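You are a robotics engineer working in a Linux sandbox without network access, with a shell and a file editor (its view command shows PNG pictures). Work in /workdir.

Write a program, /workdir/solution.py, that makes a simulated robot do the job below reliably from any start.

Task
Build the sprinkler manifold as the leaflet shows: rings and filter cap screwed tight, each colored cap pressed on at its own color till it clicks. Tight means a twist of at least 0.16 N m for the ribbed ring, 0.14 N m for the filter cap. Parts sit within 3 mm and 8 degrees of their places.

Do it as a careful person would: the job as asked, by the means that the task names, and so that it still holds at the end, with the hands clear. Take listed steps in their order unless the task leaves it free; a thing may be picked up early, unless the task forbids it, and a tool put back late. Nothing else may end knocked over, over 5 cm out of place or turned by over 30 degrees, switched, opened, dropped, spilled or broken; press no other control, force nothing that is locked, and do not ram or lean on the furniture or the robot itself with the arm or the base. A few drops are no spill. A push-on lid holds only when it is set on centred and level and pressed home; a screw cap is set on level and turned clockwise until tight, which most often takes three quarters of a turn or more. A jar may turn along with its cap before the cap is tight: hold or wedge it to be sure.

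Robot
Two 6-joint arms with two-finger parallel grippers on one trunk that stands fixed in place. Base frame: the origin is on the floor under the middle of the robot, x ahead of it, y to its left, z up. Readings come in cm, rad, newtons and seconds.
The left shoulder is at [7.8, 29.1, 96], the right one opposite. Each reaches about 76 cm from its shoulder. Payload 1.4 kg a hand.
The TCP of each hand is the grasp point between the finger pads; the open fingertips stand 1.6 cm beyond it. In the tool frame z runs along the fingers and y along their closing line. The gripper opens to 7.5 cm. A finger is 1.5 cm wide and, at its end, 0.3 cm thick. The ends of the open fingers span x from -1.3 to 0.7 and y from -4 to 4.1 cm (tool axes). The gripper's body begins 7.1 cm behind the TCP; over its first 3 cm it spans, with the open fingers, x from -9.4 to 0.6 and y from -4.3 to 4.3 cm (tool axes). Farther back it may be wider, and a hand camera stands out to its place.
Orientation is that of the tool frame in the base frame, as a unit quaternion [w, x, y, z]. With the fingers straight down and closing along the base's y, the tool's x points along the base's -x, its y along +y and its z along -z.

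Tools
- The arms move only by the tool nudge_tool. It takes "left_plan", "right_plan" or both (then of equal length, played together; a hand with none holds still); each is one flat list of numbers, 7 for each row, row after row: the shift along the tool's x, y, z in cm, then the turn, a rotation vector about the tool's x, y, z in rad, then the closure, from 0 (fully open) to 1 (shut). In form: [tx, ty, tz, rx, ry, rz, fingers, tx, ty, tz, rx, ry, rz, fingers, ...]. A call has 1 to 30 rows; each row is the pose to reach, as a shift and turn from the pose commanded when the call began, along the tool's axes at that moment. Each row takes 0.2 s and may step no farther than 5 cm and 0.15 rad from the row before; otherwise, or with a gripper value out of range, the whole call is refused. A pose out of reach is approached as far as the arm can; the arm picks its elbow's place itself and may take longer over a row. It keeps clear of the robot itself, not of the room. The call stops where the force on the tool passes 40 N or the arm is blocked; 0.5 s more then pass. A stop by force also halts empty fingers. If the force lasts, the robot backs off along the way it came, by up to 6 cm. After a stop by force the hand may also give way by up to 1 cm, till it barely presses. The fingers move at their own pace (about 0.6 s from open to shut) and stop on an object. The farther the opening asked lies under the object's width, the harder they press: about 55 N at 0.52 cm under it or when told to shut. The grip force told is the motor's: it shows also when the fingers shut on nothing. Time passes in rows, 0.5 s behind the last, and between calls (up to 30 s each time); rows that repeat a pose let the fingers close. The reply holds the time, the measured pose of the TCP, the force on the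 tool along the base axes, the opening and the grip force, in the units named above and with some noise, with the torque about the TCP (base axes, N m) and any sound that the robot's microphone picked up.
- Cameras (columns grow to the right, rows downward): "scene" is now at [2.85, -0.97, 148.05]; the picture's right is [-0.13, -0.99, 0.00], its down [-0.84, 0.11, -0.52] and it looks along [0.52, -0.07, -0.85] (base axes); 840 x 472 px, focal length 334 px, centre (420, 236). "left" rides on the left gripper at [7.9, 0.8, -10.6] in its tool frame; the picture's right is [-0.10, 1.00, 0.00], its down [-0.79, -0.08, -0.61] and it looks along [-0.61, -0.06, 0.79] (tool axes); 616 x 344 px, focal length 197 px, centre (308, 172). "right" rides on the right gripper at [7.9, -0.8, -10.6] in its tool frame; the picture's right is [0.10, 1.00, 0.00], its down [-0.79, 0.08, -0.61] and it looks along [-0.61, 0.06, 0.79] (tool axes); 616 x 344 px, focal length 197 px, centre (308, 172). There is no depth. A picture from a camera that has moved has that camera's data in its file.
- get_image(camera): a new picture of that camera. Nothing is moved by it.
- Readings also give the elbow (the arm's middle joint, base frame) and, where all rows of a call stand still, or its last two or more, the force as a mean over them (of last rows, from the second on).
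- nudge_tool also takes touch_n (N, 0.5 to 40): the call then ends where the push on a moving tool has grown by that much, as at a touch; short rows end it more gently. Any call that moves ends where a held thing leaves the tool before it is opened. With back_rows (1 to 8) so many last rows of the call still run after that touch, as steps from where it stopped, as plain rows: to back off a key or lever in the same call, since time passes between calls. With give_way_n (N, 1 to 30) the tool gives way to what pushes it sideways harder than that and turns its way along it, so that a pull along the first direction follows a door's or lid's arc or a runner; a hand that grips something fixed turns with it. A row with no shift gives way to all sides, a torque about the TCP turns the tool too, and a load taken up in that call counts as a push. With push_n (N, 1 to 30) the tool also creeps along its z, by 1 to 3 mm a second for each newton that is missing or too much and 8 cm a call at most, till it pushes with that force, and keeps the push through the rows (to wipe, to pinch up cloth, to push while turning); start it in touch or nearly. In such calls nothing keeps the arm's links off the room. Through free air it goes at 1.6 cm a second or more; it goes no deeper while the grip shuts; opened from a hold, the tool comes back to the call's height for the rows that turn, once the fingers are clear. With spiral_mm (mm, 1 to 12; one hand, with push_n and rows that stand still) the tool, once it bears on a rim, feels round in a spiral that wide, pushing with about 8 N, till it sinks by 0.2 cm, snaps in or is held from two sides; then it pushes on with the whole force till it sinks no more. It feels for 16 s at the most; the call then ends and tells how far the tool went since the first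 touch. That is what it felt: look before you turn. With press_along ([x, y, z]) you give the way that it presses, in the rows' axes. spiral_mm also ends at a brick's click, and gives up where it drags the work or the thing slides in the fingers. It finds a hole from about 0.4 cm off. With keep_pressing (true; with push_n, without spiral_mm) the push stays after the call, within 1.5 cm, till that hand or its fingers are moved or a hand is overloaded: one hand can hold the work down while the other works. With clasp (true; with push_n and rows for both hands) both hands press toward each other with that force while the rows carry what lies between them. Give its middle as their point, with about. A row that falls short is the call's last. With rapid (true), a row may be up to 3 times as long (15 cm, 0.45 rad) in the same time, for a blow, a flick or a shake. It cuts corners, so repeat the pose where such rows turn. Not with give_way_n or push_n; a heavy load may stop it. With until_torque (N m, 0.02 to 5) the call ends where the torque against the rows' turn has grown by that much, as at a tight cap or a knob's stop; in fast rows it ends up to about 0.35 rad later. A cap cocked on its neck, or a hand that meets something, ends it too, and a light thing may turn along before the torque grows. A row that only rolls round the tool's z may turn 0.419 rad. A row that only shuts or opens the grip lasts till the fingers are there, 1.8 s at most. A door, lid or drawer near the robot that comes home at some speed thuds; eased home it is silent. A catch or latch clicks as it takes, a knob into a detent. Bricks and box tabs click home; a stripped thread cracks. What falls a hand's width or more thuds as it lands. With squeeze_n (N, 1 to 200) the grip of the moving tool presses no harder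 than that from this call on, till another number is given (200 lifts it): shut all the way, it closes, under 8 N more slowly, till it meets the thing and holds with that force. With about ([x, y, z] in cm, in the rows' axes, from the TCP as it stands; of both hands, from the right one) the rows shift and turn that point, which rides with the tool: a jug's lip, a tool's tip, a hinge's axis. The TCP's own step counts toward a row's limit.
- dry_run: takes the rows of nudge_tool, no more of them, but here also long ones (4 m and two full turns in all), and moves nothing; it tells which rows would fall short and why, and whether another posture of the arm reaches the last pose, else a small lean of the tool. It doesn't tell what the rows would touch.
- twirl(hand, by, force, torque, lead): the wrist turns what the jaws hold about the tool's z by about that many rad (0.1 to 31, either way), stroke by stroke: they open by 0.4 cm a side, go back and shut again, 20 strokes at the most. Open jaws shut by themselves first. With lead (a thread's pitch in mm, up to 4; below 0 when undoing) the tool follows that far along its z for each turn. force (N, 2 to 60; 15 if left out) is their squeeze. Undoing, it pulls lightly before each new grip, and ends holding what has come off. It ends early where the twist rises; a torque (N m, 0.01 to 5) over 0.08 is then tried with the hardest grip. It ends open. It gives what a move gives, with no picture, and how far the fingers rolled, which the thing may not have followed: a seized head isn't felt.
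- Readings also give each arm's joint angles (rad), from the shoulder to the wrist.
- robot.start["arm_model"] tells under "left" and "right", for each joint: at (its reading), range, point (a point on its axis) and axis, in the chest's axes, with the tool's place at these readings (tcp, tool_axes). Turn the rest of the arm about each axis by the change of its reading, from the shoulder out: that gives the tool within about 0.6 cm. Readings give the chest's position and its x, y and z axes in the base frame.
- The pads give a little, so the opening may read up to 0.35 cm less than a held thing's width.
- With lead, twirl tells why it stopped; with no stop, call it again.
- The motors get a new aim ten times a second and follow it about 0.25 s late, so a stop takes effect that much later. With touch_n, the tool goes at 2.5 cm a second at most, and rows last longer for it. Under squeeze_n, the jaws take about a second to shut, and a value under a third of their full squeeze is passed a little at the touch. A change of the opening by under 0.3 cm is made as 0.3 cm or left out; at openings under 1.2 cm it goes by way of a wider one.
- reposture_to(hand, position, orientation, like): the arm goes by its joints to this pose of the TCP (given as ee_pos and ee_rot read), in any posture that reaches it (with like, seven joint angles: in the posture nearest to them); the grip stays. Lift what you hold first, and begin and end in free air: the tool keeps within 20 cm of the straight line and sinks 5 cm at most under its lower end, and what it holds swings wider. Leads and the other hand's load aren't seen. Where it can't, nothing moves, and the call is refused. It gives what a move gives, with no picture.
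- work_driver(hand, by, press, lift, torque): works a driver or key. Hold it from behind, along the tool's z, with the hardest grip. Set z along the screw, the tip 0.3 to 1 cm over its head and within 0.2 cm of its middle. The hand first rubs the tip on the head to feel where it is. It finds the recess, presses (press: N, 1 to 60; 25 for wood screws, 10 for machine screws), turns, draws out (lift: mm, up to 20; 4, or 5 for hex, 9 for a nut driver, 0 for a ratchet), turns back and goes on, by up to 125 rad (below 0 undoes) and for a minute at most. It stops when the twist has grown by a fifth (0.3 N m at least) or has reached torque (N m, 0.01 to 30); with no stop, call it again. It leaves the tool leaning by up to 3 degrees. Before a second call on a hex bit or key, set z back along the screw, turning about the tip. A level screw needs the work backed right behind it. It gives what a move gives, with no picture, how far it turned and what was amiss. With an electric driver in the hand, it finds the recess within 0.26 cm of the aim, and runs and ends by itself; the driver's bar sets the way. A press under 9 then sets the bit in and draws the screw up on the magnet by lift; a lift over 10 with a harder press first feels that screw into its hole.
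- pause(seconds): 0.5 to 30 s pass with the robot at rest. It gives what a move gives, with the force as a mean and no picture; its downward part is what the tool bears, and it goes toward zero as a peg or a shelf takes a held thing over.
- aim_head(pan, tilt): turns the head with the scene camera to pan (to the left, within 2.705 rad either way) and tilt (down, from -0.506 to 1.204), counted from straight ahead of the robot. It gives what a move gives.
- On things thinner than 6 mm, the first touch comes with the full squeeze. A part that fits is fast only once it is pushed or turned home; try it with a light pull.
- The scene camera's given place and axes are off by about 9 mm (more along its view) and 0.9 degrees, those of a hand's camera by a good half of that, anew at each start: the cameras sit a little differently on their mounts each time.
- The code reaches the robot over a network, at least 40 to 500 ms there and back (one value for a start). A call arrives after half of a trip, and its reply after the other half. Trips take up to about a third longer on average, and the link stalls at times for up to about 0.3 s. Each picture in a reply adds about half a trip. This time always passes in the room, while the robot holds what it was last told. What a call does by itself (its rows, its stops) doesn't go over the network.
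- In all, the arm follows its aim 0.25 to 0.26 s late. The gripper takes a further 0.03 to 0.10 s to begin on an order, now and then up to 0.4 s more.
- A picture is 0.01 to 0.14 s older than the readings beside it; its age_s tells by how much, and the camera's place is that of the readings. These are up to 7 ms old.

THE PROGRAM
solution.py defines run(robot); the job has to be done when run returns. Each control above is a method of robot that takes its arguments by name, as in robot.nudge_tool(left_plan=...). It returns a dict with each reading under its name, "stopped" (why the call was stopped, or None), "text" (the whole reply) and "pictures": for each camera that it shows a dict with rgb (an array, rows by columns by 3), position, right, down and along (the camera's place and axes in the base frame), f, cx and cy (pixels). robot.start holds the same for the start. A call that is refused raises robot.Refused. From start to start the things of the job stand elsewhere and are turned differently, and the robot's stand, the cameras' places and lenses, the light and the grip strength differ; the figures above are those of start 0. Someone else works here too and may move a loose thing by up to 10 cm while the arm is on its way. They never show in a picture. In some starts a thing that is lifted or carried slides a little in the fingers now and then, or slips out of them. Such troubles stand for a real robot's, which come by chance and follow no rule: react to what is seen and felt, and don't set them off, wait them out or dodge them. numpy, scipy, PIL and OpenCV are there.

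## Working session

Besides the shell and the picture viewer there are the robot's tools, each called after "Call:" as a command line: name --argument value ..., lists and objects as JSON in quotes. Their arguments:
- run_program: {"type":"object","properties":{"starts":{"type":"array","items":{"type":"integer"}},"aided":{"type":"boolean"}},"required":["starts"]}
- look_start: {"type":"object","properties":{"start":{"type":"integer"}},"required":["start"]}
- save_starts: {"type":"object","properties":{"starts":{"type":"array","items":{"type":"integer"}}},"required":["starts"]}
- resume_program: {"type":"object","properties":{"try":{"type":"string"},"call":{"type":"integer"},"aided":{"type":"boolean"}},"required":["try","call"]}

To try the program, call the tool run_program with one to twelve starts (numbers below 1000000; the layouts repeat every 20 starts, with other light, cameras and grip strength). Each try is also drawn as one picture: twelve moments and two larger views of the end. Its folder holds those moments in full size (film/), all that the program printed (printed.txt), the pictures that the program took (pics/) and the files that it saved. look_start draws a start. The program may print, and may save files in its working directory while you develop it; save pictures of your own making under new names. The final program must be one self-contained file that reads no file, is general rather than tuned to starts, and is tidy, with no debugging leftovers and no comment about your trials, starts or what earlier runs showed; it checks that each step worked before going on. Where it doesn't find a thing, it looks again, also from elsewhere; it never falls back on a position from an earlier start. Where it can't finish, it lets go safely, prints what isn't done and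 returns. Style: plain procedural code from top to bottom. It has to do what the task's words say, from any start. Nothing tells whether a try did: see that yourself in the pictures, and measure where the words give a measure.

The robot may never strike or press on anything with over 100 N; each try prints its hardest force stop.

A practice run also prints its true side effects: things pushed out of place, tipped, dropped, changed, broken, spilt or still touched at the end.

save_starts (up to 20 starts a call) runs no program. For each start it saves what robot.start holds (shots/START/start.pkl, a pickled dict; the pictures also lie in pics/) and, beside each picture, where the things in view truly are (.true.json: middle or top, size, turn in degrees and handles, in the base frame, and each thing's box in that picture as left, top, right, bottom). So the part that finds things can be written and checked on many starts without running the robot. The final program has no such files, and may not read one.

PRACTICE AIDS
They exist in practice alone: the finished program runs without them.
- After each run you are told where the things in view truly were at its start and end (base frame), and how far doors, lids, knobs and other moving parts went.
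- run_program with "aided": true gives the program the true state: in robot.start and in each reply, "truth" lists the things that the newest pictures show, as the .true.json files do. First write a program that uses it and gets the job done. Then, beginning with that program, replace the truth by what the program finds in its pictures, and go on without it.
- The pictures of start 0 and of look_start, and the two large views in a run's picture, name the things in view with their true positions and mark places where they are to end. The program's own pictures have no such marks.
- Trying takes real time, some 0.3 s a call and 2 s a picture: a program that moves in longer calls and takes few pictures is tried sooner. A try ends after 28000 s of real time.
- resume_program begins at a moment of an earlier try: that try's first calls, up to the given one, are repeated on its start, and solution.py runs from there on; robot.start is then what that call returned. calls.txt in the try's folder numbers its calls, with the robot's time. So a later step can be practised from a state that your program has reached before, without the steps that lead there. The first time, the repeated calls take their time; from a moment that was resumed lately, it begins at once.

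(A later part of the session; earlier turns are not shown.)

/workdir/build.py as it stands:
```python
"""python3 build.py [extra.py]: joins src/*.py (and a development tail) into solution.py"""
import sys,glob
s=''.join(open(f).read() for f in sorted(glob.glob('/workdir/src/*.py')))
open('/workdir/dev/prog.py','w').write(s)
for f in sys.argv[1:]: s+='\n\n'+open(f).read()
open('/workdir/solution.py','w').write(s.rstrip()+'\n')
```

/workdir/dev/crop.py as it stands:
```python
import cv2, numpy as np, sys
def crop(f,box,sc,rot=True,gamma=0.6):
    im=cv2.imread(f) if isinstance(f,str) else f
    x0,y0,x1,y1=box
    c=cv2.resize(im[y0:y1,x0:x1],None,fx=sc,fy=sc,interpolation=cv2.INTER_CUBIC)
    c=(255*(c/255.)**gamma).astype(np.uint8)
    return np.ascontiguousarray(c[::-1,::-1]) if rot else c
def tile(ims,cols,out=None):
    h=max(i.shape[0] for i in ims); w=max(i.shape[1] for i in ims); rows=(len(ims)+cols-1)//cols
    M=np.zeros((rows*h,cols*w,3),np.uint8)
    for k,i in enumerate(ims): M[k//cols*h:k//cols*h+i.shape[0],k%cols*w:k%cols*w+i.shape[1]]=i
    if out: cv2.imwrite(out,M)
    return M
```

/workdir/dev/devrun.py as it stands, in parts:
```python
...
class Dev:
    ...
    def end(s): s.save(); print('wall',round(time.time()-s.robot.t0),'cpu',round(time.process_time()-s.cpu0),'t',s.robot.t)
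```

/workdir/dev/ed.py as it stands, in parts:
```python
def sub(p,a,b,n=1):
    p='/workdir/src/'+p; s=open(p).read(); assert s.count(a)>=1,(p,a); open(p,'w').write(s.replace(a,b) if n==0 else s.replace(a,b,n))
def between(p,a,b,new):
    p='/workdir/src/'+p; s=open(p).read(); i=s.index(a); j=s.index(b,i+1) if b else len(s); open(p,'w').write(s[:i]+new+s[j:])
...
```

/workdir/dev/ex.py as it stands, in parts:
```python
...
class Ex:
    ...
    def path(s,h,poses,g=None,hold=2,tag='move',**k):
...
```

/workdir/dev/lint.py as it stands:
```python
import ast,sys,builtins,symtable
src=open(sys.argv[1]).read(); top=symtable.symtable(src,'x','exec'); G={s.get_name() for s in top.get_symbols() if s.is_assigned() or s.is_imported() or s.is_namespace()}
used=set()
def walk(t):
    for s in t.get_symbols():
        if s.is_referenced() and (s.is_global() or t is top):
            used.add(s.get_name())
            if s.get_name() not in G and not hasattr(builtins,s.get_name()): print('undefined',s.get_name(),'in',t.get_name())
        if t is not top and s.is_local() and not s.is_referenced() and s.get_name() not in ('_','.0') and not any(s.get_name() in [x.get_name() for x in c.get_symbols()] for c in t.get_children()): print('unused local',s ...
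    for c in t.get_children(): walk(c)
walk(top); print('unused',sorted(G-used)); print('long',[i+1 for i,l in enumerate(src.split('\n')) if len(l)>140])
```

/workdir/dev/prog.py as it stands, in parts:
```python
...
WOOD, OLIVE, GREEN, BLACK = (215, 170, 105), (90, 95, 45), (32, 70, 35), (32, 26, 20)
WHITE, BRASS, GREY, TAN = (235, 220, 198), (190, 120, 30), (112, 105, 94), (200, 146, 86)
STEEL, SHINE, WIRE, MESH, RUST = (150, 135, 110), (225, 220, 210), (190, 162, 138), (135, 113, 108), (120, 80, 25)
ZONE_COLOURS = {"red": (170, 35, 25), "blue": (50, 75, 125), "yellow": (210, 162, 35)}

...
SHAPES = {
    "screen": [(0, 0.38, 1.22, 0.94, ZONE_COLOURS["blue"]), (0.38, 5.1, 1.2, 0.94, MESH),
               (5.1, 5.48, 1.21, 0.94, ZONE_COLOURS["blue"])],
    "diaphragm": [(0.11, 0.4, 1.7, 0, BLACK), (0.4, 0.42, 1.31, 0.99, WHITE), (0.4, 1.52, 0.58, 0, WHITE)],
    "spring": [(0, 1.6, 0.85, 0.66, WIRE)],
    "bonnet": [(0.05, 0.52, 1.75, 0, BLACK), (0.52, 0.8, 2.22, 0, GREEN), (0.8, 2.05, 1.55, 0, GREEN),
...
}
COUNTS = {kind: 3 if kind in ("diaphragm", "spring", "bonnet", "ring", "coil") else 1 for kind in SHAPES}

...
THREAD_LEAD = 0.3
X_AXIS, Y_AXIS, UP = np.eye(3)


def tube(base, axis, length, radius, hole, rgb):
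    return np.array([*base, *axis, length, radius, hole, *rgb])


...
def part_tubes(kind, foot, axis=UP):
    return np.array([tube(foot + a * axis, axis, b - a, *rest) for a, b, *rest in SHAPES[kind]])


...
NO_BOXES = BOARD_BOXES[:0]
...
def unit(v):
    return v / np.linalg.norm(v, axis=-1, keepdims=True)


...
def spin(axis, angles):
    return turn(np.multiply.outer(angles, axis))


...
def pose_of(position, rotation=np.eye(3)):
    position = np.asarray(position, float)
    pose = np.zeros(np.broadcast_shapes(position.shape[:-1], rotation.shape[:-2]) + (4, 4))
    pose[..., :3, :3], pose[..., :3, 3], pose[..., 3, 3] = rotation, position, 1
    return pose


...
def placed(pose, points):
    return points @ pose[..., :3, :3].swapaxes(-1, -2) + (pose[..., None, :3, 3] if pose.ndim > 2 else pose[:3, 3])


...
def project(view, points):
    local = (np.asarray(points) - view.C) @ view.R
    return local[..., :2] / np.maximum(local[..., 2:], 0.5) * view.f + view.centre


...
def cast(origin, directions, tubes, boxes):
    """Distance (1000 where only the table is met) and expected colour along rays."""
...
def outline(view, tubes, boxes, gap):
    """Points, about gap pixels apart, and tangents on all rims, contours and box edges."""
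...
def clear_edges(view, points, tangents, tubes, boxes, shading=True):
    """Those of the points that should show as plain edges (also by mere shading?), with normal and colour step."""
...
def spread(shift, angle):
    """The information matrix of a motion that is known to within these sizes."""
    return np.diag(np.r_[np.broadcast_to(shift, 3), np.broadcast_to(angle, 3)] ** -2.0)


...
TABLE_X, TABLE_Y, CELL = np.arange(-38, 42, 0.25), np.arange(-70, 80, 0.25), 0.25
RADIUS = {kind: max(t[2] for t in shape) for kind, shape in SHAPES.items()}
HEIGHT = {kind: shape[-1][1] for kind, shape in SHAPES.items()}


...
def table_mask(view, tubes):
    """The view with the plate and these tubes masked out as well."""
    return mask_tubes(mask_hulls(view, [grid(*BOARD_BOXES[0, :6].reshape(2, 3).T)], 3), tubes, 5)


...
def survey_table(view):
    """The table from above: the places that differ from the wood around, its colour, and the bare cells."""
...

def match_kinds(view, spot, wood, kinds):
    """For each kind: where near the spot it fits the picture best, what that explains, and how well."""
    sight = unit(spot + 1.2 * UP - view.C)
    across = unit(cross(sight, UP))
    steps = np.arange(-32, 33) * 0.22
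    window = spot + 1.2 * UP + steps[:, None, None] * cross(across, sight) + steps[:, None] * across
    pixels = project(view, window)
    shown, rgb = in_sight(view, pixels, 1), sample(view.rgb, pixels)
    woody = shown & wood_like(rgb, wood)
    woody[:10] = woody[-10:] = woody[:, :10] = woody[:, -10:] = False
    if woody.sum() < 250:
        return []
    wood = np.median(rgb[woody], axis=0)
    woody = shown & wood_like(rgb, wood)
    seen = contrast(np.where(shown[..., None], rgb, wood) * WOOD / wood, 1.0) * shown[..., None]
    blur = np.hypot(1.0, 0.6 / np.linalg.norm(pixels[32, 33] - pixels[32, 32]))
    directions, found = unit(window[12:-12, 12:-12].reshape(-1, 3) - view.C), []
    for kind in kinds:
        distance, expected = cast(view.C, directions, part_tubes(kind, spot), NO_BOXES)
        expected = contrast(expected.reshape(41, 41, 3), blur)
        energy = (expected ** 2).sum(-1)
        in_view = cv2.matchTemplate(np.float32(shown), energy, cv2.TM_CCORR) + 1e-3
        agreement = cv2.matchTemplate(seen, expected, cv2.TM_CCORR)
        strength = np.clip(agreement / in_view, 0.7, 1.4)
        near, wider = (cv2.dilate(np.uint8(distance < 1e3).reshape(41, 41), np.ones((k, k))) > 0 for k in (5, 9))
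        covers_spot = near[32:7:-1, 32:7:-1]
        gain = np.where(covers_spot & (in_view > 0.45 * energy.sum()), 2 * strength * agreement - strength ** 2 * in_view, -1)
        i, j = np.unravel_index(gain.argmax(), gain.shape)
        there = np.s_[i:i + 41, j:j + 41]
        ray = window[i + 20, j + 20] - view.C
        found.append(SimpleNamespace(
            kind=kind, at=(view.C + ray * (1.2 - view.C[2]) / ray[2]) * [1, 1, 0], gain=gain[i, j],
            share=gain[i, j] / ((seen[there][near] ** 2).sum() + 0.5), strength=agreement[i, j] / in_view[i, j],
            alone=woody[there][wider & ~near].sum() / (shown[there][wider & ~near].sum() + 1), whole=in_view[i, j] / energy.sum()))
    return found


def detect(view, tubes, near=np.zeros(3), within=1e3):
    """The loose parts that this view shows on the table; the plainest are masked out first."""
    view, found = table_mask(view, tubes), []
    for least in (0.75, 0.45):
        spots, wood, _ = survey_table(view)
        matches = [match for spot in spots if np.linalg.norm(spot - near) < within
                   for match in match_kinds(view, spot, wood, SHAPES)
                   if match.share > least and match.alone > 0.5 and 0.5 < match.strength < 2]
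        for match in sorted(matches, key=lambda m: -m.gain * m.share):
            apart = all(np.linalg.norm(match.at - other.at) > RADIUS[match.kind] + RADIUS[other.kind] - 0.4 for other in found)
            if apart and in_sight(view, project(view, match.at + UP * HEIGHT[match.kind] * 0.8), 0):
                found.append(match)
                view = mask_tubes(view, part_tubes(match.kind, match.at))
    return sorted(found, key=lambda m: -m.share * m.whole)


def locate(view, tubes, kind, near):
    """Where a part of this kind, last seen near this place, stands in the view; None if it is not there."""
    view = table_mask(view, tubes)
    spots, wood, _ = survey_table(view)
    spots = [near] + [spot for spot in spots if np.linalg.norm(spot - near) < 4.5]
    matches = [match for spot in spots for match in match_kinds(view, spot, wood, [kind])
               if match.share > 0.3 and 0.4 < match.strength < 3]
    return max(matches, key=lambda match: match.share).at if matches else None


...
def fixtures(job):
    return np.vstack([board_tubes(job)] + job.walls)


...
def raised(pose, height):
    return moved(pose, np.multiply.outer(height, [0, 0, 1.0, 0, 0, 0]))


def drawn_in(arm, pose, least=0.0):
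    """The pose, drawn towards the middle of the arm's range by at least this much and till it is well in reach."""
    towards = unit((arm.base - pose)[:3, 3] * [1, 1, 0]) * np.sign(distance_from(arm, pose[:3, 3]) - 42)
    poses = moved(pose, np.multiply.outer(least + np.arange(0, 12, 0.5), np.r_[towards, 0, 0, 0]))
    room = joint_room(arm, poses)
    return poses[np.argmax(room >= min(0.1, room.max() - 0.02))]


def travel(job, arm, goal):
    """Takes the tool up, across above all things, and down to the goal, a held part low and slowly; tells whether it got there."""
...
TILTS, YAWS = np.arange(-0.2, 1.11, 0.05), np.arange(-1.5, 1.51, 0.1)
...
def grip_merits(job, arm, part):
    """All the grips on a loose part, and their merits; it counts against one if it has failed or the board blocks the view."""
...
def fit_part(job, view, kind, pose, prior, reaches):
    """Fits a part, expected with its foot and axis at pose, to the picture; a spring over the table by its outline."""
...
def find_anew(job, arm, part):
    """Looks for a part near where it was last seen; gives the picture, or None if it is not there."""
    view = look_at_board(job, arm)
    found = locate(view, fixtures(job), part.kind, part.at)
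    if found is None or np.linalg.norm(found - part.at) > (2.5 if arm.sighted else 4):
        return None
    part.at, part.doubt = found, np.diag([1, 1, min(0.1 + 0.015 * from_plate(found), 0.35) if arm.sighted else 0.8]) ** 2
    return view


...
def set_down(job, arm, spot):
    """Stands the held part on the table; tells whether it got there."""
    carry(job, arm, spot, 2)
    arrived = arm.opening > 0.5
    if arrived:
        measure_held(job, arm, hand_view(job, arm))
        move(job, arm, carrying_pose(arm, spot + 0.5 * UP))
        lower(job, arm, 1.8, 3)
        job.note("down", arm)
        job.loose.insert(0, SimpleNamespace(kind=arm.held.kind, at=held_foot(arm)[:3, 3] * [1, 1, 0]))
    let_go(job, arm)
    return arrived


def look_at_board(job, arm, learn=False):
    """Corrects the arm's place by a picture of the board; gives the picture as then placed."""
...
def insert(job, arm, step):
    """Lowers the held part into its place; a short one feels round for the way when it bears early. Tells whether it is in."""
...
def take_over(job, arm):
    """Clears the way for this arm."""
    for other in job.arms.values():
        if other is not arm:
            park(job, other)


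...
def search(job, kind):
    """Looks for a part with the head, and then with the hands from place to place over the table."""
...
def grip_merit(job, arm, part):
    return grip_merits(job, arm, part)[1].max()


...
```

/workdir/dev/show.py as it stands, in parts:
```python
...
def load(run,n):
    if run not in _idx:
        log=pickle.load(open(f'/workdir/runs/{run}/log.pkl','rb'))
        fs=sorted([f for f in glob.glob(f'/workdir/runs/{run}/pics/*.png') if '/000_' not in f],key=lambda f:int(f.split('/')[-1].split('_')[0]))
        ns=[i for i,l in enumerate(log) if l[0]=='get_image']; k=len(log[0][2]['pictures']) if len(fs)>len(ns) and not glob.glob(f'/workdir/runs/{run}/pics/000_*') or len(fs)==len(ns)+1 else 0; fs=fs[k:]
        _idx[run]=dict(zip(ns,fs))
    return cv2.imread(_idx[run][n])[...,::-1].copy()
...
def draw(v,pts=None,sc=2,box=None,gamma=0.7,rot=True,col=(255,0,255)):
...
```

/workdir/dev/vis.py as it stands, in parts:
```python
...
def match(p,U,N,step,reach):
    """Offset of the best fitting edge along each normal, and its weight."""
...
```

View /workdir/pics/a.png

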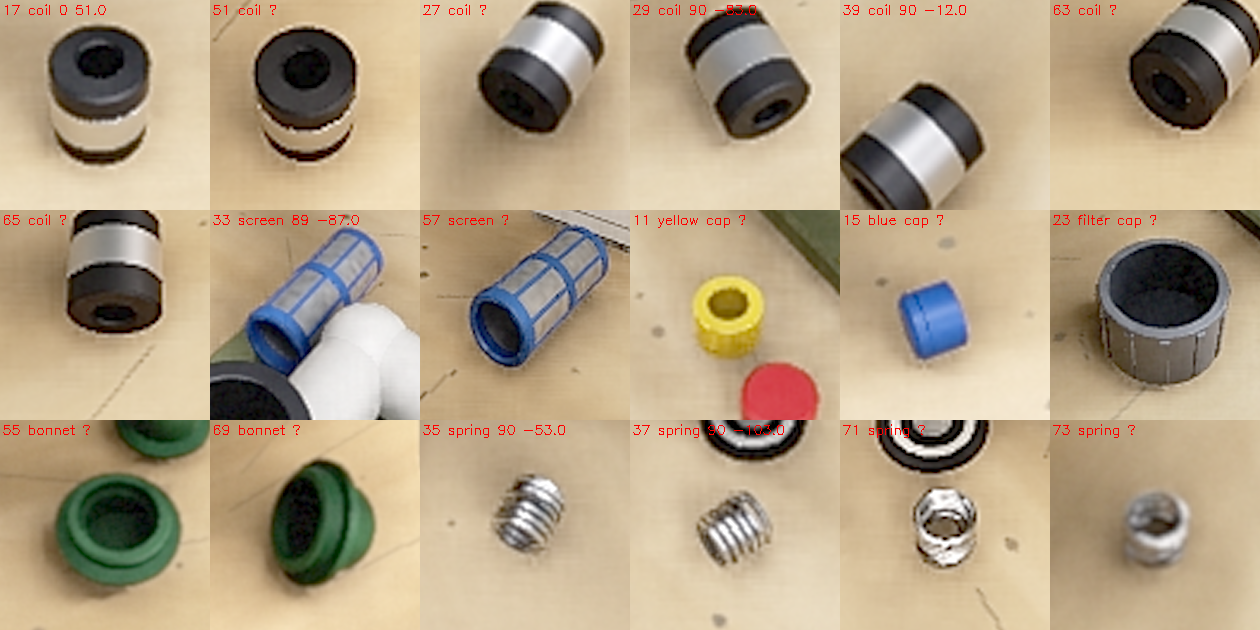

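```bash
cd /workdir/dev; cat ed.py; python3 - <<'EOF'
from ed import *
# ---- model
sub(M_ if 'M_' in globals() else '/workdir/src/10_model.py','''COUNTS = {kind''','''# A fallen part shows its hollow and catches the light differently; its axis has one of a few leans.
FALLEN_SHAPES = {
    **SHAPES,
    "screen": [(a, b, 1.22, 0.94, ZONE_COLOURS["blue"] if k % 2 == 0 else SLATE)
               for k, (a, b) in enumerate(zip((0, 0.38, 2.55, 2.93, 5.1), (0.38, 2.55, 2.93, 5.1, 5.48)))],
    "bonnet": [(0.05, 0.52, 1.75, 1.3, GREEN), (0.5, 0.52, 1.3, 0, BLACK), *SHAPES["bonnet"][1:]],
    "filter cap": [(0, 2.65, 2.22, 1.9, GREY), (0.1, 2.65, 1.9, 0, BLACK), SHAPES["filter cap"][1]],
    "coil": [(a, b, radius, hole, SHINE if rgb == TAN else rgb) for a, b, radius, hole, rgb in SHAPES["coil"]],
    **{name + " cap": [(0, 1.22, 0.96, 0.56, rgb), (0.1, 1.22, 0.56, 0, np.multiply(rgb, 0.4)), (1.22, 1.36, 0.83, 0, rgb)]
       for name, rgb in ZONE_COLOURS.items()},
}
SAME_BOTH_WAYS = ("screen", "spring", "coil")
LEANS = {**{kind: [np.pi / 2] if kind in SAME_BOTH_WAYS else [np.pi / 2, np.pi] for kind in SHAPES},
         "bonnet": [2.13, np.pi], "diaphragm": [2.36]}
RADIUS = {kind: max(t[2] for t in shape) for kind, shape in SHAPES.items()}
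HEIGHT = {kind: shape[-1][1] for kind, shape in SHAPES.items()}
COUNTS = {kind''')
G='/workdir/src/10_model.py'; P='/workdir/src/25_parts.py'; H='/workdir/src/50_handle.py'; S='/workdir/src/40_space.py'; M='/workdir/src/60_main.py'
sub(G,'ZONE_COLOURS = {','SLATE = (135, 140, 155)\nZONE_COLOURS = {')
sub(G,'X_AXIS, Y_AXIS, UP = np.eye(3)\n','X_AXIS, Y_AXIS, UP = np.eye(3)\nUPRIGHT = np.eye(4)\n')
sub(G,'''    return np.array([tube(foot + a * axis, axis, b - a, *rest) for a, b, *rest in SHAPES[kind]])''',
'''    shape = SHAPES[kind] if axis[2] > 0.5 else FALLEN_SHAPES[kind]
    return np.array([tube(foot + a * axis, axis, b - a, *rest) for a, b, *rest in shape])''')
sub(P,'''RADIUS = {kind: max(t[2] for t in shape) for kind, shape in SHAPES.items()}
HEIGHT = {kind: shape[-1][1] for kind, shape in SHAPES.items()}
''','')
between(P,'def match_kinds(','    sight = unit(spot','''def fallen_pose(kind, lean, heading):
    """The pose of a part that lies on the table with its middle over the origin."""
    rotation = spin(UP, heading) @ spin(Y_AXIS, lean)
    lowest = min(end * np.cos(lean) - radius * np.sin(lean) for *ends, radius, _, _ in SHAPES[kind] for end in ends)
    return pose_of(-HEIGHT[kind] / 2 * rotation[:, 2] * [1, 1, 0] - lowest * UP, rotation)


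def rests_of(kind):
    """All the ways in which a part can rest on the table."""
    headings = np.arange(12 if kind in SAME_BOTH_WAYS else 24) * np.pi / 12
    return [UPRIGHT] + [fallen_pose(kind, lean, heading) for lean in LEANS[kind] for heading in (headings if lean < 3 else [0.0])]


def match_models(view, spot, wood, models, cell=0.22):
    """For each kind and rest: where near the spot it fits the picture best, what that explains, and how well."""
''')
sub(P,'np.arange(-32, 33) * 0.22','np.arange(-32, 33) * cell')
sub(P,'''    for kind in kinds:
        distance, expected = cast(view.C, directions, part_tubes(kind, spot), NO_BOXES)''','''    for kind, rest in models:
        distance, expected = cast(view.C, directions, part_tubes(kind, spot + rest[:3, 3], rest[:3, 2]), NO_BOXES)''')
sub(P,'kind=kind, at=(view.C','kind=kind, rest=rest, at=(view.C')
sub(P,'match_kinds(view, spot, wood, SHAPES)','match_models(view, spot, wood, [(kind, UPRIGHT) for kind in SHAPES])')
between(P,'def locate(','    return max(matches, key','''def locate(view, tubes, part):
    """Where a part is in the view, near the place where it was last seen; None if it is not there."""
    view = table_mask(view, tubes)
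    spots, wood, _ = survey_table(view)
    spots = [part.at] + [spot for spot in spots if np.linalg.norm(spot - part.at) < 4.5]
    matches = [match for spot in spots for match in match_models(view, spot, wood, [(part.kind, part.rest)])
               if match.share > 0.3 and 0.4 < match.strength < 3]
''')
sub(H,'locate(view, fixtures(job), part.kind, part.at)','locate(view, fixtures(job), part)')
sub(H,'SimpleNamespace(kind=arm.held.kind, at=held_foot','SimpleNamespace(kind=arm.held.kind, rest=UPRIGHT, at=held_foot')
EOF
cd ..; python3 build.py; grep -n "match_models\|def locate" -A1 src/25_parts.py | cut -c1-150 | head -30
cat > exp/lookall.py <<'EOF'
import sys; sys.path.insert(0,'/workdir/dev')
from devrun import Dev
import os,re,pickle
def run(robot):
    start=int(re.search(r'start(\d+)',os.getcwd()).group(1))
    dev=Dev(robot,globals()); job=dev.start(f'039_start{start}/ck_2'); out=[]
    for p in job.loose: p.rest=UPRIGHT
    try:
        for part in list(job.loose):
            arm=max(job.arms.values(),key=lambda a:grip_merit(job,a,part)); poses,m=grip_merits(job,arm,part)
            if m.max()<0: continue
            take_over(job,arm); arm.closure=0.0; vs=[]; TT=[]
            for yaw in (-0.9,0.9,0):
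                k=np.argmax(m-2*np.abs(np.tile(YAWS,len(TILTS))-yaw))
                travel(job, arm, drawn_in(arm, raised(poses[k], 2*RADIUS[part.kind]+1)))
                v=look_at_board(job,arm); T=dev.robot.truth; TT+=T['things'] if isinstance(T,dict) else T
                v.rgb=v.rgb.astype(np.uint8); v.sighted=arm.sighted; vs.append(v)
            out.append((part.kind,part.at.copy(),vs,TT,arm.name))
        pickle.dump(out,open('looks.pkl','wb'))
    finally: dev.end()
EOF
python3 build.py exp/lookall.py; python3 dev/lint.py dev/prog.py | grep -v "unused local"
```

```text
def sub(p,a,b,n=1):
    p='/workdir/src/'+p; s=open(p).read(); assert s.count(a)>=1,(p,a); open(p,'w').write(s.replace(a,b) if n==0 else s.replace(a,b,n))
def between(p,a,b,new):
    p='/workdir/src/'+p; s=open(p).read(); i=s.index(a); j=s.index(b,i+1) if b else len(s); open(p,'w').write(s[:i]+new+s[j:])
A,H,M,S,P,V,G='30_arm.py','50_handle.py','60_main.py','40_space.py','25_parts.py','20_vision.py','10_model.py'
119:def locate(view, tubes, kind, near):
120-    """Where a part of this kind, last seen near this place, stands in the view; None if it is not there."""
unused ['run']
long [1046, 1438, 1588]Traceback (most recent call last):
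  File "<stdin>", line 3, in <module>
  File "/workdir/dev/ed.py", line 2, in sub
    p='/workdir/src/'+p; s=open(p).read(); assert s.count(a)>=1,(p,a); open(p,'w').write(s.replace(a,b) if n==0 else s.replace(a,b,n))
                           ~~~~^^^
FileNotFoundError: [Errno 2] No such file or directory: '/workdir/src//workdir/src/10_model.py'
```

```bash
cd /workdir/dev; python3 - <<'EOF'
from ed import *
sub(G,'''COUNTS = {kind''','''# A fallen part shows its hollow and catches the light differently; its axis has one of a few leans.
FALLEN_SHAPES = {
    **SHAPES,
    "screen": [(a, b, 1.22, 0.94, ZONE_COLOURS["blue"] if b - a < 1 else SLATE)
               for a, b in ((0, 0.38), (0.38, 2.55), (2.55, 2.93), (2.93, 5.1), (5.1, 5.48))],
    "bonnet": [(0.05, 0.52, 1.75, 1.3, GREEN), (0.5, 0.52, 1.3, 0, BLACK), *SHAPES["bonnet"][1:]],
    "filter cap": [(0, 2.65, 2.22, 1.9, GREY), (0.1, 2.65, 1.9, 0, BLACK), SHAPES["filter cap"][1]],
    "coil": [(a, b, radius, hole, SHINE if rgb == TAN else rgb) for a, b, radius, hole, rgb in SHAPES["coil"]],
    **{name + " cap": [(0, 1.22, 0.96, 0.56, rgb), (0.1, 1.22, 0.56, 0, np.multiply(rgb, 0.4)), (1.22, 1.36, 0.83, 0, rgb)]
       for name, rgb in ZONE_COLOURS.items()},
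}
SAME_BOTH_WAYS = ("screen", "spring", "coil")
LEANS = {**{kind: [np.pi / 2] if kind in SAME_BOTH_WAYS else [np.pi / 2, np.pi] for kind in SHAPES},
         "bonnet": [2.13, np.pi], "diaphragm": [2.36]}
RADIUS = {kind: max(t[2] for t in shape) for kind, shape in SHAPES.items()}
HEIGHT = {kind: shape[-1][1] for kind, shape in SHAPES.items()}
COUNTS = {kind''')
sub(G,'ZONE_COLOURS = {','SLATE = (135, 140, 155)\nZONE_COLOURS = {')
sub(G,'X_AXIS, Y_AXIS, UP = np.eye(3)\n','X_AXIS, Y_AXIS, UP = np.eye(3)\nUPRIGHT = np.eye(4)\n')
sub(G,'''    return np.array([tube(foot + a * axis, axis, b - a, *rest) for a, b, *rest in SHAPES[kind]])''',
'''    shape = SHAPES[kind] if axis[2] > 0.5 else FALLEN_SHAPES[kind]
    return np.array([tube(foot + a * axis, axis, b - a, *rest) for a, b, *rest in shape])''')
sub(P,'''RADIUS = {kind: max(t[2] for t in shape) for kind, shape in SHAPES.items()}
HEIGHT = {kind: shape[-1][1] for kind, shape in SHAPES.items()}
''','')
between(P,'def match_kinds(','    sight = unit(spot','''def fallen_pose(kind, lean, heading):
    """The pose of a part that lies on the table with its middle over the origin."""
    rotation = spin(UP, heading) @ spin(Y_AXIS, lean)
    lowest = min(end * np.cos(lean) - radius * np.sin(lean) for *ends, radius, _, _ in SHAPES[kind] for end in ends)
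    return pose_of(-HEIGHT[kind] / 2 * rotation[:, 2] * [1, 1, 0] - lowest * UP, rotation)


def rests_of(kind):
    """All the ways in which a part can rest on the table."""
    headings = np.arange(12 if kind in SAME_BOTH_WAYS else 24) * np.pi / 12
    return [UPRIGHT] + [fallen_pose(kind, lean, heading) for lean in LEANS[kind] for heading in (headings if lean < 3 else [0.0])]


def match_models(view, spot, wood, models, cell=0.22):
    """For each kind and rest: where near the spot it fits the picture best, what that explains, and how well."""
''')
sub(P,'np.arange(-32, 33) * 0.22','np.arange(-32, 33) * cell')
sub(P,'''    for kind in kinds:
        distance, expected = cast(view.C, directions, part_tubes(kind, spot), NO_BOXES)''','''    for kind, rest in models:
        distance, expected = cast(view.C, directions, part_tubes(kind, spot + rest[:3, 3], rest[:3, 2]), NO_BOXES)''')
sub(P,'kind=kind, at=(view.C','kind=kind, rest=rest, at=(view.C')
sub(P,'match_kinds(view, spot, wood, SHAPES)','match_models(view, spot, wood, [(kind, UPRIGHT) for kind in SHAPES])')
between(P,'def locate(','    return max(matches, key','''def locate(view, tubes, part):
    """Where a part is in the view, near the place where it was last seen; None if it is not there."""
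    view = table_mask(view, tubes)
    spots, wood, _ = survey_table(view)
    spots = [part.at] + [spot for spot in spots if np.linalg.norm(spot - part.at) < 4.5]
    matches = [match for spot in spots for match in match_models(view, spot, wood, [(part.kind, part.rest)])
               if match.share > 0.3 and 0.4 < match.strength < 3]
''')
sub(H,'locate(view, fixtures(job), part.kind, part.at)','locate(view, fixtures(job), part)')
sub(H,'SimpleNamespace(kind=arm.held.kind, at=held_foot','SimpleNamespace(kind=arm.held.kind, rest=UPRIGHT, at=held_foot')
EOF
cd ..; python3 build.py exp/lookall.py; python3 dev/lint.py dev/prog.py | grep -v "unused local"
```

```text
unused ['SLATE', 'rests_of', 'run']
long [1076, 1468, 1618]
```

Call:
resume_program --try "039_start103" --call 379 --aided true

```text
start 103: the program ran to its end; ended at 945 s after 129 calls; force stops 0; side effects: none; picture: runs/044_start103/film.png
truly, at the start (base frame, cm): valve diaphragm middle [37.5, 5.1, 74.8], turned -114.0 degrees; valve spring middle [31.7, 5.0, 74.8], turned -53.0 degrees; valve bonnet middle [33.9, 13.7, 75.3], turned 163.0 degrees; solenoid coil middle [32.3, -45.8, 75.5], turned 41.0 degrees; valve diaphragm middle [32.4, -11.2, 74.8], turned 54.0 degrees; valve spring middle [30.8, -19.1, 74.8], turned -88.0 degrees; valve bonnet middle [55.4, 27.2, 75.3], turned 150.0 degrees; solenoid coil middle [39.9, -52.7, 75.5], turned -86.0 degrees; valve diaphragm middle [74.4, 8.9, 74.8], turned 23.0 degrees; valve spring middle [27.3, -34.2, 74.8], turned 167.0 degrees; valve bonnet middle [53.1, 15.7, 75.3], turned -16.0 degrees; solenoid coil middle [54.4, -48.8, 75.5], turned 50.0 degrees; filter screen middle [60.7, -5.1, 76.8], turned -86.0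 degrees; ribbed ring middle [43.6, -43.4, 74.7], turned -26.0 degrees; red zone cap middle [33.7, -29.9, 74.7], turned 52.0 degrees; ribbed ring middle [59.2, -40.1, 74.7], turned 68.0 degrees
truly, at the end (base frame, cm): valve diaphragm middle [37.5, 6.9, 74.8], turned -115.0 degrees; valve spring middle [29.5, 5.6, 74.9], turned -53.0 degrees; valve bonnet middle [34.7, 11.3, 75.3], turned 156.0 degrees; solenoid coil middle [31.2, -49.0, 75.4], turned -12.0 degrees; valve diaphragm middle [32.4, -13.5, 74.8], turned 54.0 degrees; valve spring middle [28.5, -16.1, 74.9], turned -103.0 degrees; valve bonnet middle [56.8, 24.7, 75.3], turned 155.0 degrees; solenoid coil middle [43.2, -50.2, 75.4], turned -83.0 degrees; valve diaphragm middle [74.4, 8.9, 74.8], turned 23.0 degrees; valve spring middle [27.1, -31.8, 74.8], turned 168.0 degrees; valve bonnet middle [49.4, 24.2, 75.3], turned -15.0 degrees; solenoid coil middle [54.2, -45.7, 75.5], turned 51.0 degrees; filter screen middle [56.3, -3.2, 76.4], turned -87.0 degrees; ribbed ring middle [43.6, -41.5, 74.7], turned -27.0 degrees; red zone cap middle [33.7, -32.1, 74.7], turned 51.0 degrees; ribbed ring middle [60.4, -38.2, 74.7], turned 67.0 degrees
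wall 217 cpu 6 t 944.4
```

Call:
resume_program --try "039_start203" --call 391 --aided true

```text
start 203: the program ran to its end; ended at 1013 s after 117 calls; force stops 0; side effects: sv cap yellow on the floor; picture: runs/045_start203/film.png
truly, at the start (base frame, cm): valve diaphragm middle [37.5, 5.1, 74.8], turned -114.0 degrees; valve spring middle [31.7, 5.0, 74.8], turned -53.0 degrees; valve bonnet middle [33.9, 13.7, 75.3], turned 163.0 degrees; solenoid coil middle [32.3, -45.8, 75.5], turned 41.0 degrees; valve diaphragm middle [32.4, -11.2, 74.8], turned 54.0 degrees; valve spring middle [30.8, -19.1, 74.8], turned -88.0 degrees; valve bonnet middle [55.4, 27.2, 75.3], turned 150.0 degrees; solenoid coil middle [39.9, -52.7, 75.5], turned -86.0 degrees; valve diaphragm middle [74.4, 8.9, 74.8], turned 23.0 degrees; valve spring middle [27.3, -34.2, 74.8], turned 167.0 degrees; valve bonnet middle [53.1, 15.7, 75.3], turned -16.0 degrees; solenoid coil middle [54.4, -48.8, 75.5], turned 50.0 degrees; filter screen middle [60.7, -5.1, 76.8], turned -86.0 degrees; ribbed ring middle [43.6, -43.4, 74.7], turned -26.0 degrees; red zone cap middle [33.7, -29.9, 74.7], turned 52.0 degrees; ribbed ring middle [59.2, -40.1, 74.7], turned 68.0 degrees
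truly, at the end (base frame, cm): valve diaphragm middle [37.3, 3.0, 74.8], turned -115.0 degrees; valve spring middle [31.1, 1.7, 74.8], turned -54.0 degrees; solenoid coil middle [30.8, -46.8, 75.5], turned 40.0 degrees; valve diaphragm middle [33.6, -13.7, 74.8], turned 54.0 degrees; valve spring middle [31.5, -17.2, 74.8], turned -77.0 degrees; solenoid coil middle [38.9, -51.1, 75.4], turned -122.0 degrees; valve diaphragm middle [74.4, 8.9, 74.8], turned 23.0 degrees; valve spring middle [37.9, -30.8, 76.0], turned 35.0 degrees; valve bonnet middle [51.7, 19.0, 75.3], turned -17.0 degrees; solenoid coil middle [57.1, -50.2, 75.4], turned 43.0 degrees; filter screen middle [64.1, -4.9, 75.3], turned -97.0 degrees; ribbed ring middle [43.5, -42.3, 74.7], turned -24.0 degrees; red zone cap middle [36.5, -31.8, 75.1], turned 112.0 degrees; ribbed ring middle [63.6, -38.9, 74.7], turned 65.0 degrees; blue zone cap middle [34.2, -34.1, 74.7], turned -95.0 degrees; ribbed ring middle [52.8, -58.4, 74.7], turned -27.0 degrees
wall 183 cpu 5 t 1012.1
```

```bash
cd /workdir/dev; cat > looks.py <<'EOF'
from show import *
import prog; sys.modules['solution']=prog
RUNS=(('044_start103','039_start103'),('045_start203','039_start203'))
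def looks(runs=RUNS):
    out=[]
    for run,ck in runs:
        job,_=pickle.load(open(f'/workdir/runs/{ck}/ck_2.pkl','rb'))
        for kind,at,vs,T,name in pickle.load(open(f'/workdir/runs/{run}/looks.pkl','rb')):
            for v in vs: v.rgb=v.rgb.astype(np.float32)
            c=[(np.linalg.norm((placed(job.room,np.array(t['centre']))-at)[:2]),t) for t in T]
            d,t=min(c,key=lambda x:x[0],default=(9,None))
            out.append(SimpleNamespace(job=job,kind=kind,at=at,rest=UPRIGHT,vs=vs,t=t if d<2.5 else None,arm=name))
    return out
EOF
cat > /tmp/t.py <<'EOF'
import sys,time; sys.path.insert(0,'/workdir/dev')
from looks import *
ims=[]
for i,L in enumerate(looks()):
    rests=rests_of(L.kind); sc=[]; ms=[]; t0=time.time()
    for v in L.vs:
        tubes=fixtures(L.job); at=locate(v,tubes,L); at=L.at if at is None else at
        w=table_mask(v,tubes); _,wood,_=survey_table(w)
        cell=(np.hypot(2*RADIUS[L.kind],HEIGHT[L.kind])+2)/41
        m=match_models(w,at,wood,[(L.kind,r) for r in rests],cell)
        if m: g=np.array([x.gain for x in m]); sc.append(g/g.max()); ms.append((v,m))
    s=np.mean(sc,0); k=s.argmax(); a=rests[k][:3,2]
    print(i,L.kind,L.t and L.t['tilt'],len(sc),'lean',np.degrees(np.arccos(a[2])).round(),'head',np.degrees(np.arctan2(a[1],a[0])).round(),'best',s.max().round(2),'upright',s[0].round(2),'fallen',s[1:].max().round(2),'share',np.array([m[k].share for v,m in ms]),round(time.time()-t0,1))
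    if k or L.kind=='spring':
      for v,m in ms:
        u=project(v,m[k].at+UP).astype(int); r=48 if RADIUS[L.kind]>1.5 or L.kind=='screen' else 30
        tb=part_tubes(L.kind,m[k].at+rests[k][:3,3],a)
        im=draw(v,clear_edges(v,*outline(v,tb,NO_BOXES,3),tb,NO_BOXES)[0],70/r,(u[0]-r,u[1]-r,u[0]+r,u[1]+r)); cv2.putText(im,str(i),(2,14),0,0.45,(0,0,255),1); ims.append(im)
tile(ims,9,'/workdir/pics/a.png')
EOF
python3 /tmp/t.py
```

```text
0 bonnet 0 3 lean 0.0 head 0.0 best 1.0 upright 1.0 fallen 0.87 share [0.84 0.97 0.95] 0.6
1 red cap 0 3 lean 0.0 head 0.0 best 1.0 upright 1.0 fallen 0.98 share [0.97 0.94 0.95] 0.5
2 bonnet 0 3 lean 0.0 head 0.0 best 1.0 upright 1.0 fallen 0.88 share [0.81 0.97 0.94] 0.6
3 ring 0 3 lean 180.0 head 0.0 best 0.86 upright 0.53 fallen 0.86 share [0.63 0.67 0.6 ] 0.5
4 bonnet 0 3 lean 0.0 head 0.0 best 1.0 upright 1.0 fallen 0.87 share [0.81 0.98 0.95] 0.5
5 yellow cap None 3 lean 180.0 head 0.0 best 1.0 upright 0.96 fallen 1.0 share [0.76 0.92 0.94] 0.6
6 diaphragm 0 3 lean 0.0 head 0.0 best 1.0 upright 1.0 fallen 0.69 share [0.85 0.92 0.9 ] 0.5
7 blue cap None 3 lean 90.0 head -75.0 best 1.0 upright 0.97 fallen 1.0 share [0.96 0.97 0.97] 0.5
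8 coil 0 3 lean 0.0 head 0.0 best 1.0 upright 1.0 fallen 0.59 share [0.95 0.95 0.94] 0.5
9 ring None 3 lean 90.0 head 165.0 best 0.93 upright 0.66 fallen 0.93 share [0.76 0.73 0.86] 0.6
10 diaphragm 0 3 lean 0.0 head 0.0 best 1.0 upright 1.0 fallen 0.62 share [0.89 0.94 0.92] 0.6
11 filter cap None 3 lean 180.0 head 0.0 best 1.0 upright 0.87 fallen 1.0 share [0.88 0.92 0.92] 0.6
12 spring 0 3 lean 0.0 head 0.0 best 1.0 upright 1.0 fallen 0.94 share [0.76 0.7  0.7 ] 0.5
13 coil None 3 lean 90.0 head 75.0 best 0.99 upright 0.73 fallen 0.99 share [0.9  0.88 0.84] 0.5
14 coil 90 3 lean 90.0 head 0.0 best 0.99 upright 0.76 fallen 0.99 share [0.81 0.87 0.84] 0.5
15 ring 0 3 lean 180.0 head 0.0 best 0.97 upright 0.82 fallen 0.97 share [0.83 0.81 0.8 ] 0.6
16 screen 89 3 lean 0.0 head 0.0 best 0.94 upright 0.94 fallen 0.75 share [0.64 0.63 0.78] 0.5
17 spring 90 3 lean 90.0 head 30.0 best 1.0 upright 0.91 fallen 1.0 share [0.69 0.71 0.7 ] 0.5
18 spring 90 3 lean 0.0 head 0.0 best 0.99 upright 0.99 fallen 0.96 share [0.7  0.7  0.62] 0.5
19 coil 90 3 lean 90.0 head 75.0 best 1.0 upright 0.53 fallen 1.0 share [0.91 0.88 0.88] 0.5
20 blue cap None 3 lean 0.0 head 0.0 best 1.0 upright 1.0 fallen 0.99 share [0.96 0.96 0.96] 0.5
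21 diaphragm None 3 lean 0.0 head 0.0 best 1.0 upright 1.0 fallen 0.59 share [0.85 0.93 0.91] 0.5
22 diaphragm None 3 lean 0.0 head 0.0 best 1.0 upright 1.0 fallen 0.65 share [0.89 0.93 0.92] 0.6
23 ring None 3 lean 180.0 head 0.0 best 0.98 upright 0.76 fallen 0.98 share [0.84 0.86 0.82] 0.6
24 bonnet None 3 lean 0.0 head 0.0 best 1.0 upright 1.0 fallen 0.88 share [0.78 0.96 0.94] 0.6
25 coil None 3 lean 0.0 head 0.0 best 1.0 upright 1.0 fallen 0.56 share [0.94 0.92 0.94] 0.5
26 ring None 3 lean 180.0 head 0.0 best 0.86 upright 0.52 fallen 0.86 share [0.62 0.59 0.64] 0.5
27 bonnet None 3 lean 180.0 head 0.0 best 1.0 upright 0.89 fallen 1.0 share [0.83 0.94 0.91] 0.6
28 screen None 3 lean 90.0 head 0.0 best 0.99 upright 0.82 fallen 0.99 share [0.78 0.68 0.57] 0.5
29 ring None 3 lean 180.0 head 0.0 best 0.98 upright 0.96 fallen 0.98 share [0.83 0.87 0.84] 0.5
30 filter cap None 3 lean 180.0 head 0.0 best 0.92 upright 0.83 fallen 0.92 share [0.6  0.92 0.88] 0.5
31 coil None 3 lean 90.0 head 135.0 best 1.0 upright 0.69 fallen 1.0 share [0.88 0.89 0.91] 0.5
32 coil None 3 lean 90.0 head 150.0 best 1.0 upright 0.66 fallen 1.0 share [0.87 0.89 0.89] 0.5
33 red cap None 3 lean 90.0 head -150.0 best 1.0 upright 0.96 fallen 1.0 share [0.87 0.89 0.87] 0.5
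34 bonnet None 3 lean 122.0 head -105.0 best 1.0 upright 0.77 fallen 1.0 share [0.79 0.93 0.89] 0.5
35 spring None 3 lean 90.0 head 90.0 best 0.99 upright 0.9 fallen 0.99 share [0.63 0.59 0.6 ] 0.5
36 spring None 3 lean 0.0 head 0.0 best 1.0 upright 1.0 fallen 0.87 share [0.66 0.71 0.73] 0.5
```

View /workdir/pics/a.png

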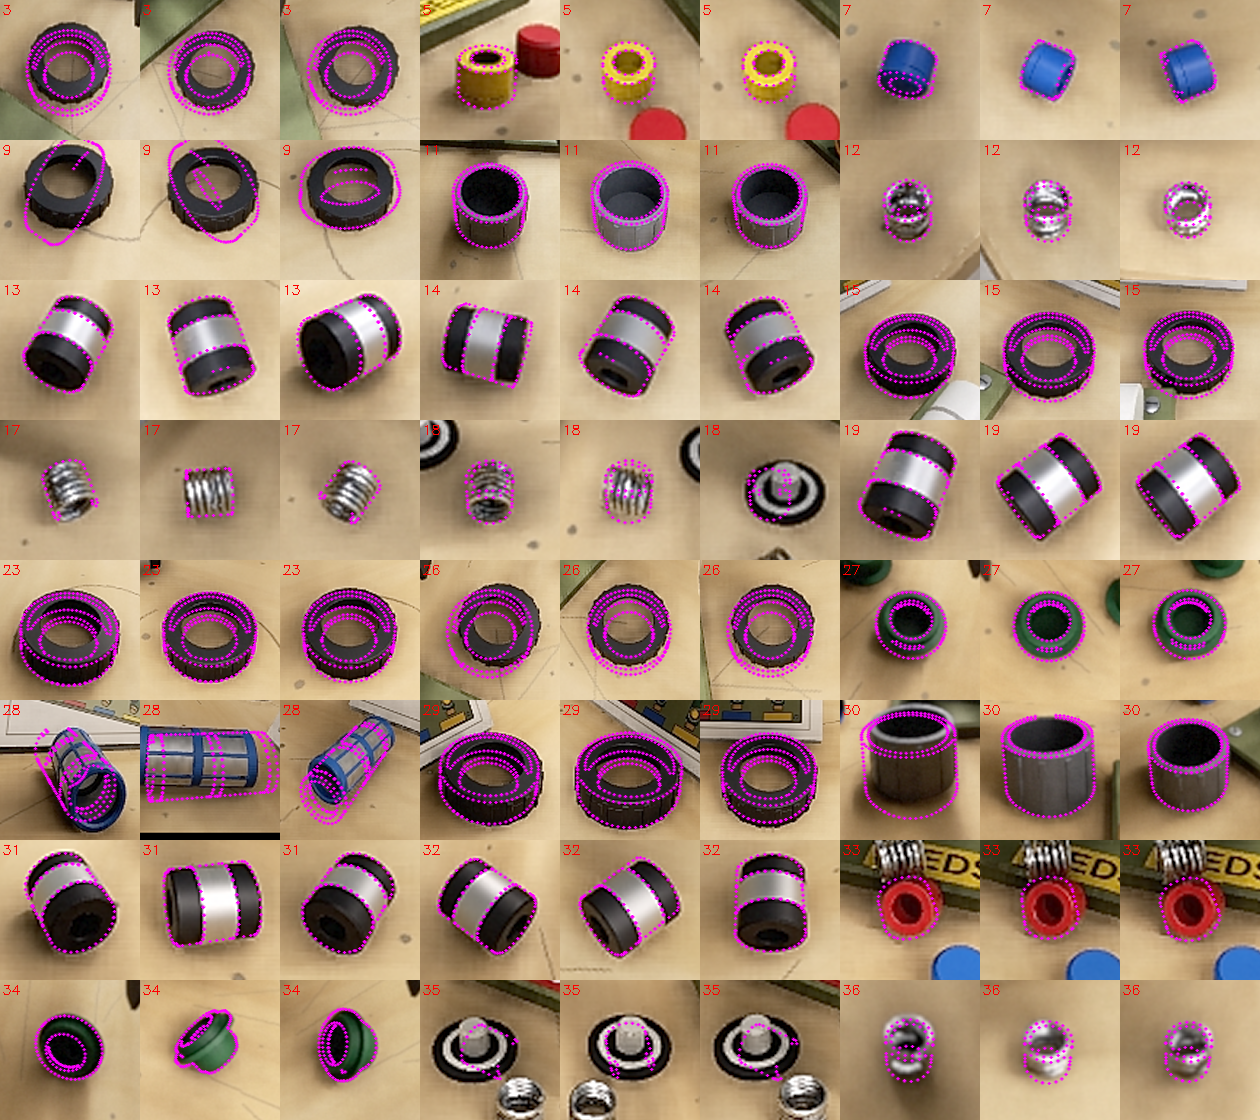

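```bash
cd /workdir/dev; python3 - <<'EOF'
from ed import *
sub(P,'''        covers_spot = near[32:7:-1, 32:7:-1]
''','''        covers_spot = near[32:7:-1, 32:7:-1] | anywhere
''')
sub(P,'models, cell=0.22):','models, cell=0.22, anywhere=False):')
sub(P,'''    return max(matches, key=lambda match: match.share).at if matches else None
''','''    return max(matches, key=lambda match: match.share - 0.04 * np.sum((match.at - part.at) ** 2)).at if matches else None


def match_rests(view, tubes, part):
    """How well a part fits the view in each way in which it can rest."""
    view, spot, models = table_mask(view, tubes), part.at, [(part.kind, rest) for rest in rests_of(part.kind)]
    wood, cell = survey_table(view)[1], (np.hypot(2 * RADIUS[part.kind], HEIGHT[part.kind]) + 2) / 41
    for size in (max(cell, 0.16), cell):
        matches = match_models(view, spot, wood, models, size, anywhere=True)
        spot = max(matches, key=lambda match: match.gain * match.share).at if matches else spot
    return matches
''')
EOF
python3 ../build.py
cat > /tmp/t.py <<'EOF'
import sys,time; sys.path.insert(0,'/workdir/dev')
from looks import *
ims=[]
def rep(s,rests):
    k=s.argmax(); a=rests[k][:3,2]
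    return f"{np.degrees(np.arccos(a[2])):4.0f}/{np.degrees(np.arctan2(a[1],a[0])):4.0f} up {s[0]:.2f} fal {s[1:].max():.2f} |"
for i,L in enumerate(looks()):
    rests=rests_of(L.kind); sc=[]; ms=[]; t0=time.time(); ed=[]
    for v in L.vs:
        m=match_rests(v,fixtures(L.job),L)
        if m:
            g=np.array([x.gain for x in m]); sc.append(g/g.max()); ms.append((v,m))
            ed.append([fit_part(L.job,v,L.kind,pose_of(x.at)@x.rest,spread(0.2,0.002),(3,2,2)).share for x in m])
    s=np.mean(sc,0); e=np.mean(ed,0); c=s+0.3*e; k=c.argmax(); a=rests[k][:3,2]
    print(i,L.kind.ljust(10),str(L.t and L.t['tilt']).ljust(4),len(sc),rep(s,rests),rep(e,rests),rep(c,rests),round(time.time()-t0,1))
    if k or L.kind=='spring':
      for v,m in ms:
        u=project(v,m[k].at+UP).astype(int); r=48 if RADIUS[L.kind]>1.5 or L.kind=='screen' else 30
        tb=part_tubes(L.kind,m[k].at+rests[k][:3,3],a)
        im=draw(v,clear_edges(v,*outline(v,tb,NO_BOXES,3),tb,NO_BOXES)[0],70/r,(u[0]-r,u[1]-r,u[0]+r,u[1]+r)); cv2.putText(im,str(i),(2,14),0,0.45,(0,0,255),1); ims.append(im)
tile(ims,9,'/workdir/pics/a.png')
EOF
python3 /tmp/t.py
```

```text
0 bonnet     0    3    0/   0 up 1.00 fal 0.87 |    0/   0 up 0.99 fal 0.40 |    0/   0 up 1.30 fal 0.97 | 1.8
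1 red cap    0    3    0/   0 up 1.00 fal 0.98 |  180/   0 up 0.89 fal 0.90 |    0/   0 up 1.27 fal 1.22 | 1.1
2 bonnet     0    3    0/   0 up 1.00 fal 0.88 |    0/   0 up 0.97 fal 0.47 |    0/   0 up 1.29 fal 0.98 | 1.7
3 ring       0    3    0/   0 up 0.99 fal 0.99 |    0/   0 up 0.95 fal 0.68 |    0/   0 up 1.28 fal 1.19 | 1.8
4 bonnet     0    3    0/   0 up 1.00 fal 0.87 |    0/   0 up 0.99 fal 0.34 |    0/   0 up 1.30 fal 0.95 | 1.7
5 yellow cap None 3  180/   0 up 0.96 fal 1.00 |    0/   0 up 0.74 fal 0.72 |  180/   0 up 1.18 fal 1.22 | 1.1
6 diaphragm  0    3    0/   0 up 1.00 fal 0.70 |    0/   0 up 1.00 fal 0.64 |    0/   0 up 1.30 fal 0.88 | 1.1
7 blue cap   None 3   90/ -75 up 0.98 fal 1.00 |   90/ 105 up 0.59 fal 0.87 |   90/ 105 up 1.15 fal 1.26 | 1.1
8 coil       0    3    0/   0 up 1.00 fal 0.59 |    0/   0 up 0.85 fal 0.26 |    0/   0 up 1.26 fal 0.66 | 0.9
9 ring       None 3    0/   0 up 1.00 fal 0.96 |    0/   0 up 0.88 fal 0.62 |    0/   0 up 1.26 fal 1.14 | 1.9
10 diaphragm  0    3    0/   0 up 1.00 fal 0.62 |    0/   0 up 1.00 fal 0.57 |    0/   0 up 1.30 fal 0.79 | 1.1
11 filter cap None 3  180/   0 up 0.87 fal 1.00 |  180/   0 up 0.75 fal 0.85 |  180/   0 up 1.09 fal 1.25 | 1.5
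12 spring     0    3    0/   0 up 1.00 fal 0.95 |    0/   0 up 0.97 fal 0.60 |    0/   0 up 1.29 fal 1.13 | 0.8
13 coil       None 3   90/  75 up 0.76 fal 0.99 |   90/  75 up 0.21 fal 0.86 |   90/  75 up 0.82 fal 1.25 | 0.9
14 coil       90   3   90/   0 up 0.75 fal 1.00 |   90/   0 up 0.23 fal 0.63 |   90/   0 up 0.82 fal 1.19 | 1.0
15 ring       0    3    0/   0 up 1.00 fal 0.93 |    0/   0 up 0.91 fal 0.63 |    0/   0 up 1.27 fal 1.12 | 2.2
16 screen     89   3   90/   0 up 0.73 fal 1.00 |   90/   0 up 0.17 fal 0.50 |   90/   0 up 0.78 fal 1.15 | 1.2
17 spring     90   3   90/  30 up 0.91 fal 0.99 |   90/  45 up 0.64 fal 0.77 |   90/  45 up 1.10 fal 1.22 | 1.0
18 spring     90   3    0/   0 up 0.96 fal 0.96 |   90/ 165 up 0.36 fal 0.43 |   90/ 165 up 1.07 fal 1.09 | 1.0
19 coil       90   3   90/  75 up 0.53 fal 1.00 |   90/  75 up 0.22 fal 0.82 |   90/  75 up 0.59 fal 1.25 | 1.1
20 blue cap   None 3    0/   0 up 1.00 fal 0.99 |  180/   0 up 0.89 fal 0.92 |    0/   0 up 1.27 fal 1.25 | 1.3
21 diaphragm  None 3    0/   0 up 1.00 fal 0.59 |    0/   0 up 0.99 fal 0.55 |    0/   0 up 1.30 fal 0.75 | 1.3
22 diaphragm  None 3    0/   0 up 1.00 fal 0.65 |    0/   0 up 1.00 fal 0.63 |    0/   0 up 1.30 fal 0.84 | 1.2
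23 ring       None 3    0/   0 up 0.98 fal 0.96 |    0/   0 up 0.86 fal 0.62 |    0/   0 up 1.24 fal 1.14 | 2.0
24 bonnet     None 3    0/   0 up 1.00 fal 0.88 |    0/   0 up 0.96 fal 0.30 |    0/   0 up 1.29 fal 0.96 | 1.8
25 coil       None 3    0/   0 up 1.00 fal 0.56 |    0/   0 up 0.82 fal 0.26 |    0/   0 up 1.25 fal 0.64 | 1.1
26 ring       None 3    0/   0 up 1.00 fal 0.99 |    0/   0 up 0.97 fal 0.69 |    0/   0 up 1.29 fal 1.20 | 2.1
27 bonnet     None 3  180/   0 up 0.90 fal 1.00 |  180/   0 up 0.58 fal 0.62 |  180/   0 up 1.07 fal 1.19 | 2.1
28 screen     None 3   90/ 165 up 0.54 fal 1.00 |   90/   0 up 0.14 fal 0.46 |   90/ 165 up 0.59 fal 1.13 | 1.2
29 ring       None 3    0/   0 up 1.00 fal 0.96 |    0/   0 up 0.77 fal 0.62 |    0/   0 up 1.23 fal 1.15 | 2.1
30 filter cap None 3  180/   0 up 0.84 fal 0.92 |    0/   0 up 0.67 fal 0.54 |  180/   0 up 1.04 fal 1.08 | 1.6
31 coil       None 3   90/ 135 up 0.66 fal 1.00 |   90/ 135 up 0.28 fal 0.91 |   90/ 135 up 0.74 fal 1.27 | 0.9
32 coil       None 3   90/ 150 up 0.64 fal 1.00 |   90/ 150 up 0.25 fal 0.91 |   90/ 150 up 0.71 fal 1.27 | 1.0
33 red cap    None 3   90/-150 up 0.96 fal 1.00 |   90/  90 up 0.40 fal 0.50 |   90/-135 up 1.08 fal 1.13 | 1.3
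34 bonnet     None 3  122/-105 up 0.76 fal 1.00 |  122/-105 up 0.38 fal 0.55 |  122/-105 up 0.88 fal 1.17 | 2.0
35 spring     None 3   90/  90 up 0.90 fal 1.00 |    0/   0 up 0.37 fal 0.28 |   90/  90 up 1.01 fal 1.06 | 0.9
36 spring     None 3    0/   0 up 1.00 fal 0.86 |    0/   0 up 0.74 fal 0.49 |    0/   0 up 1.22 fal 1.00 | 0.9
```

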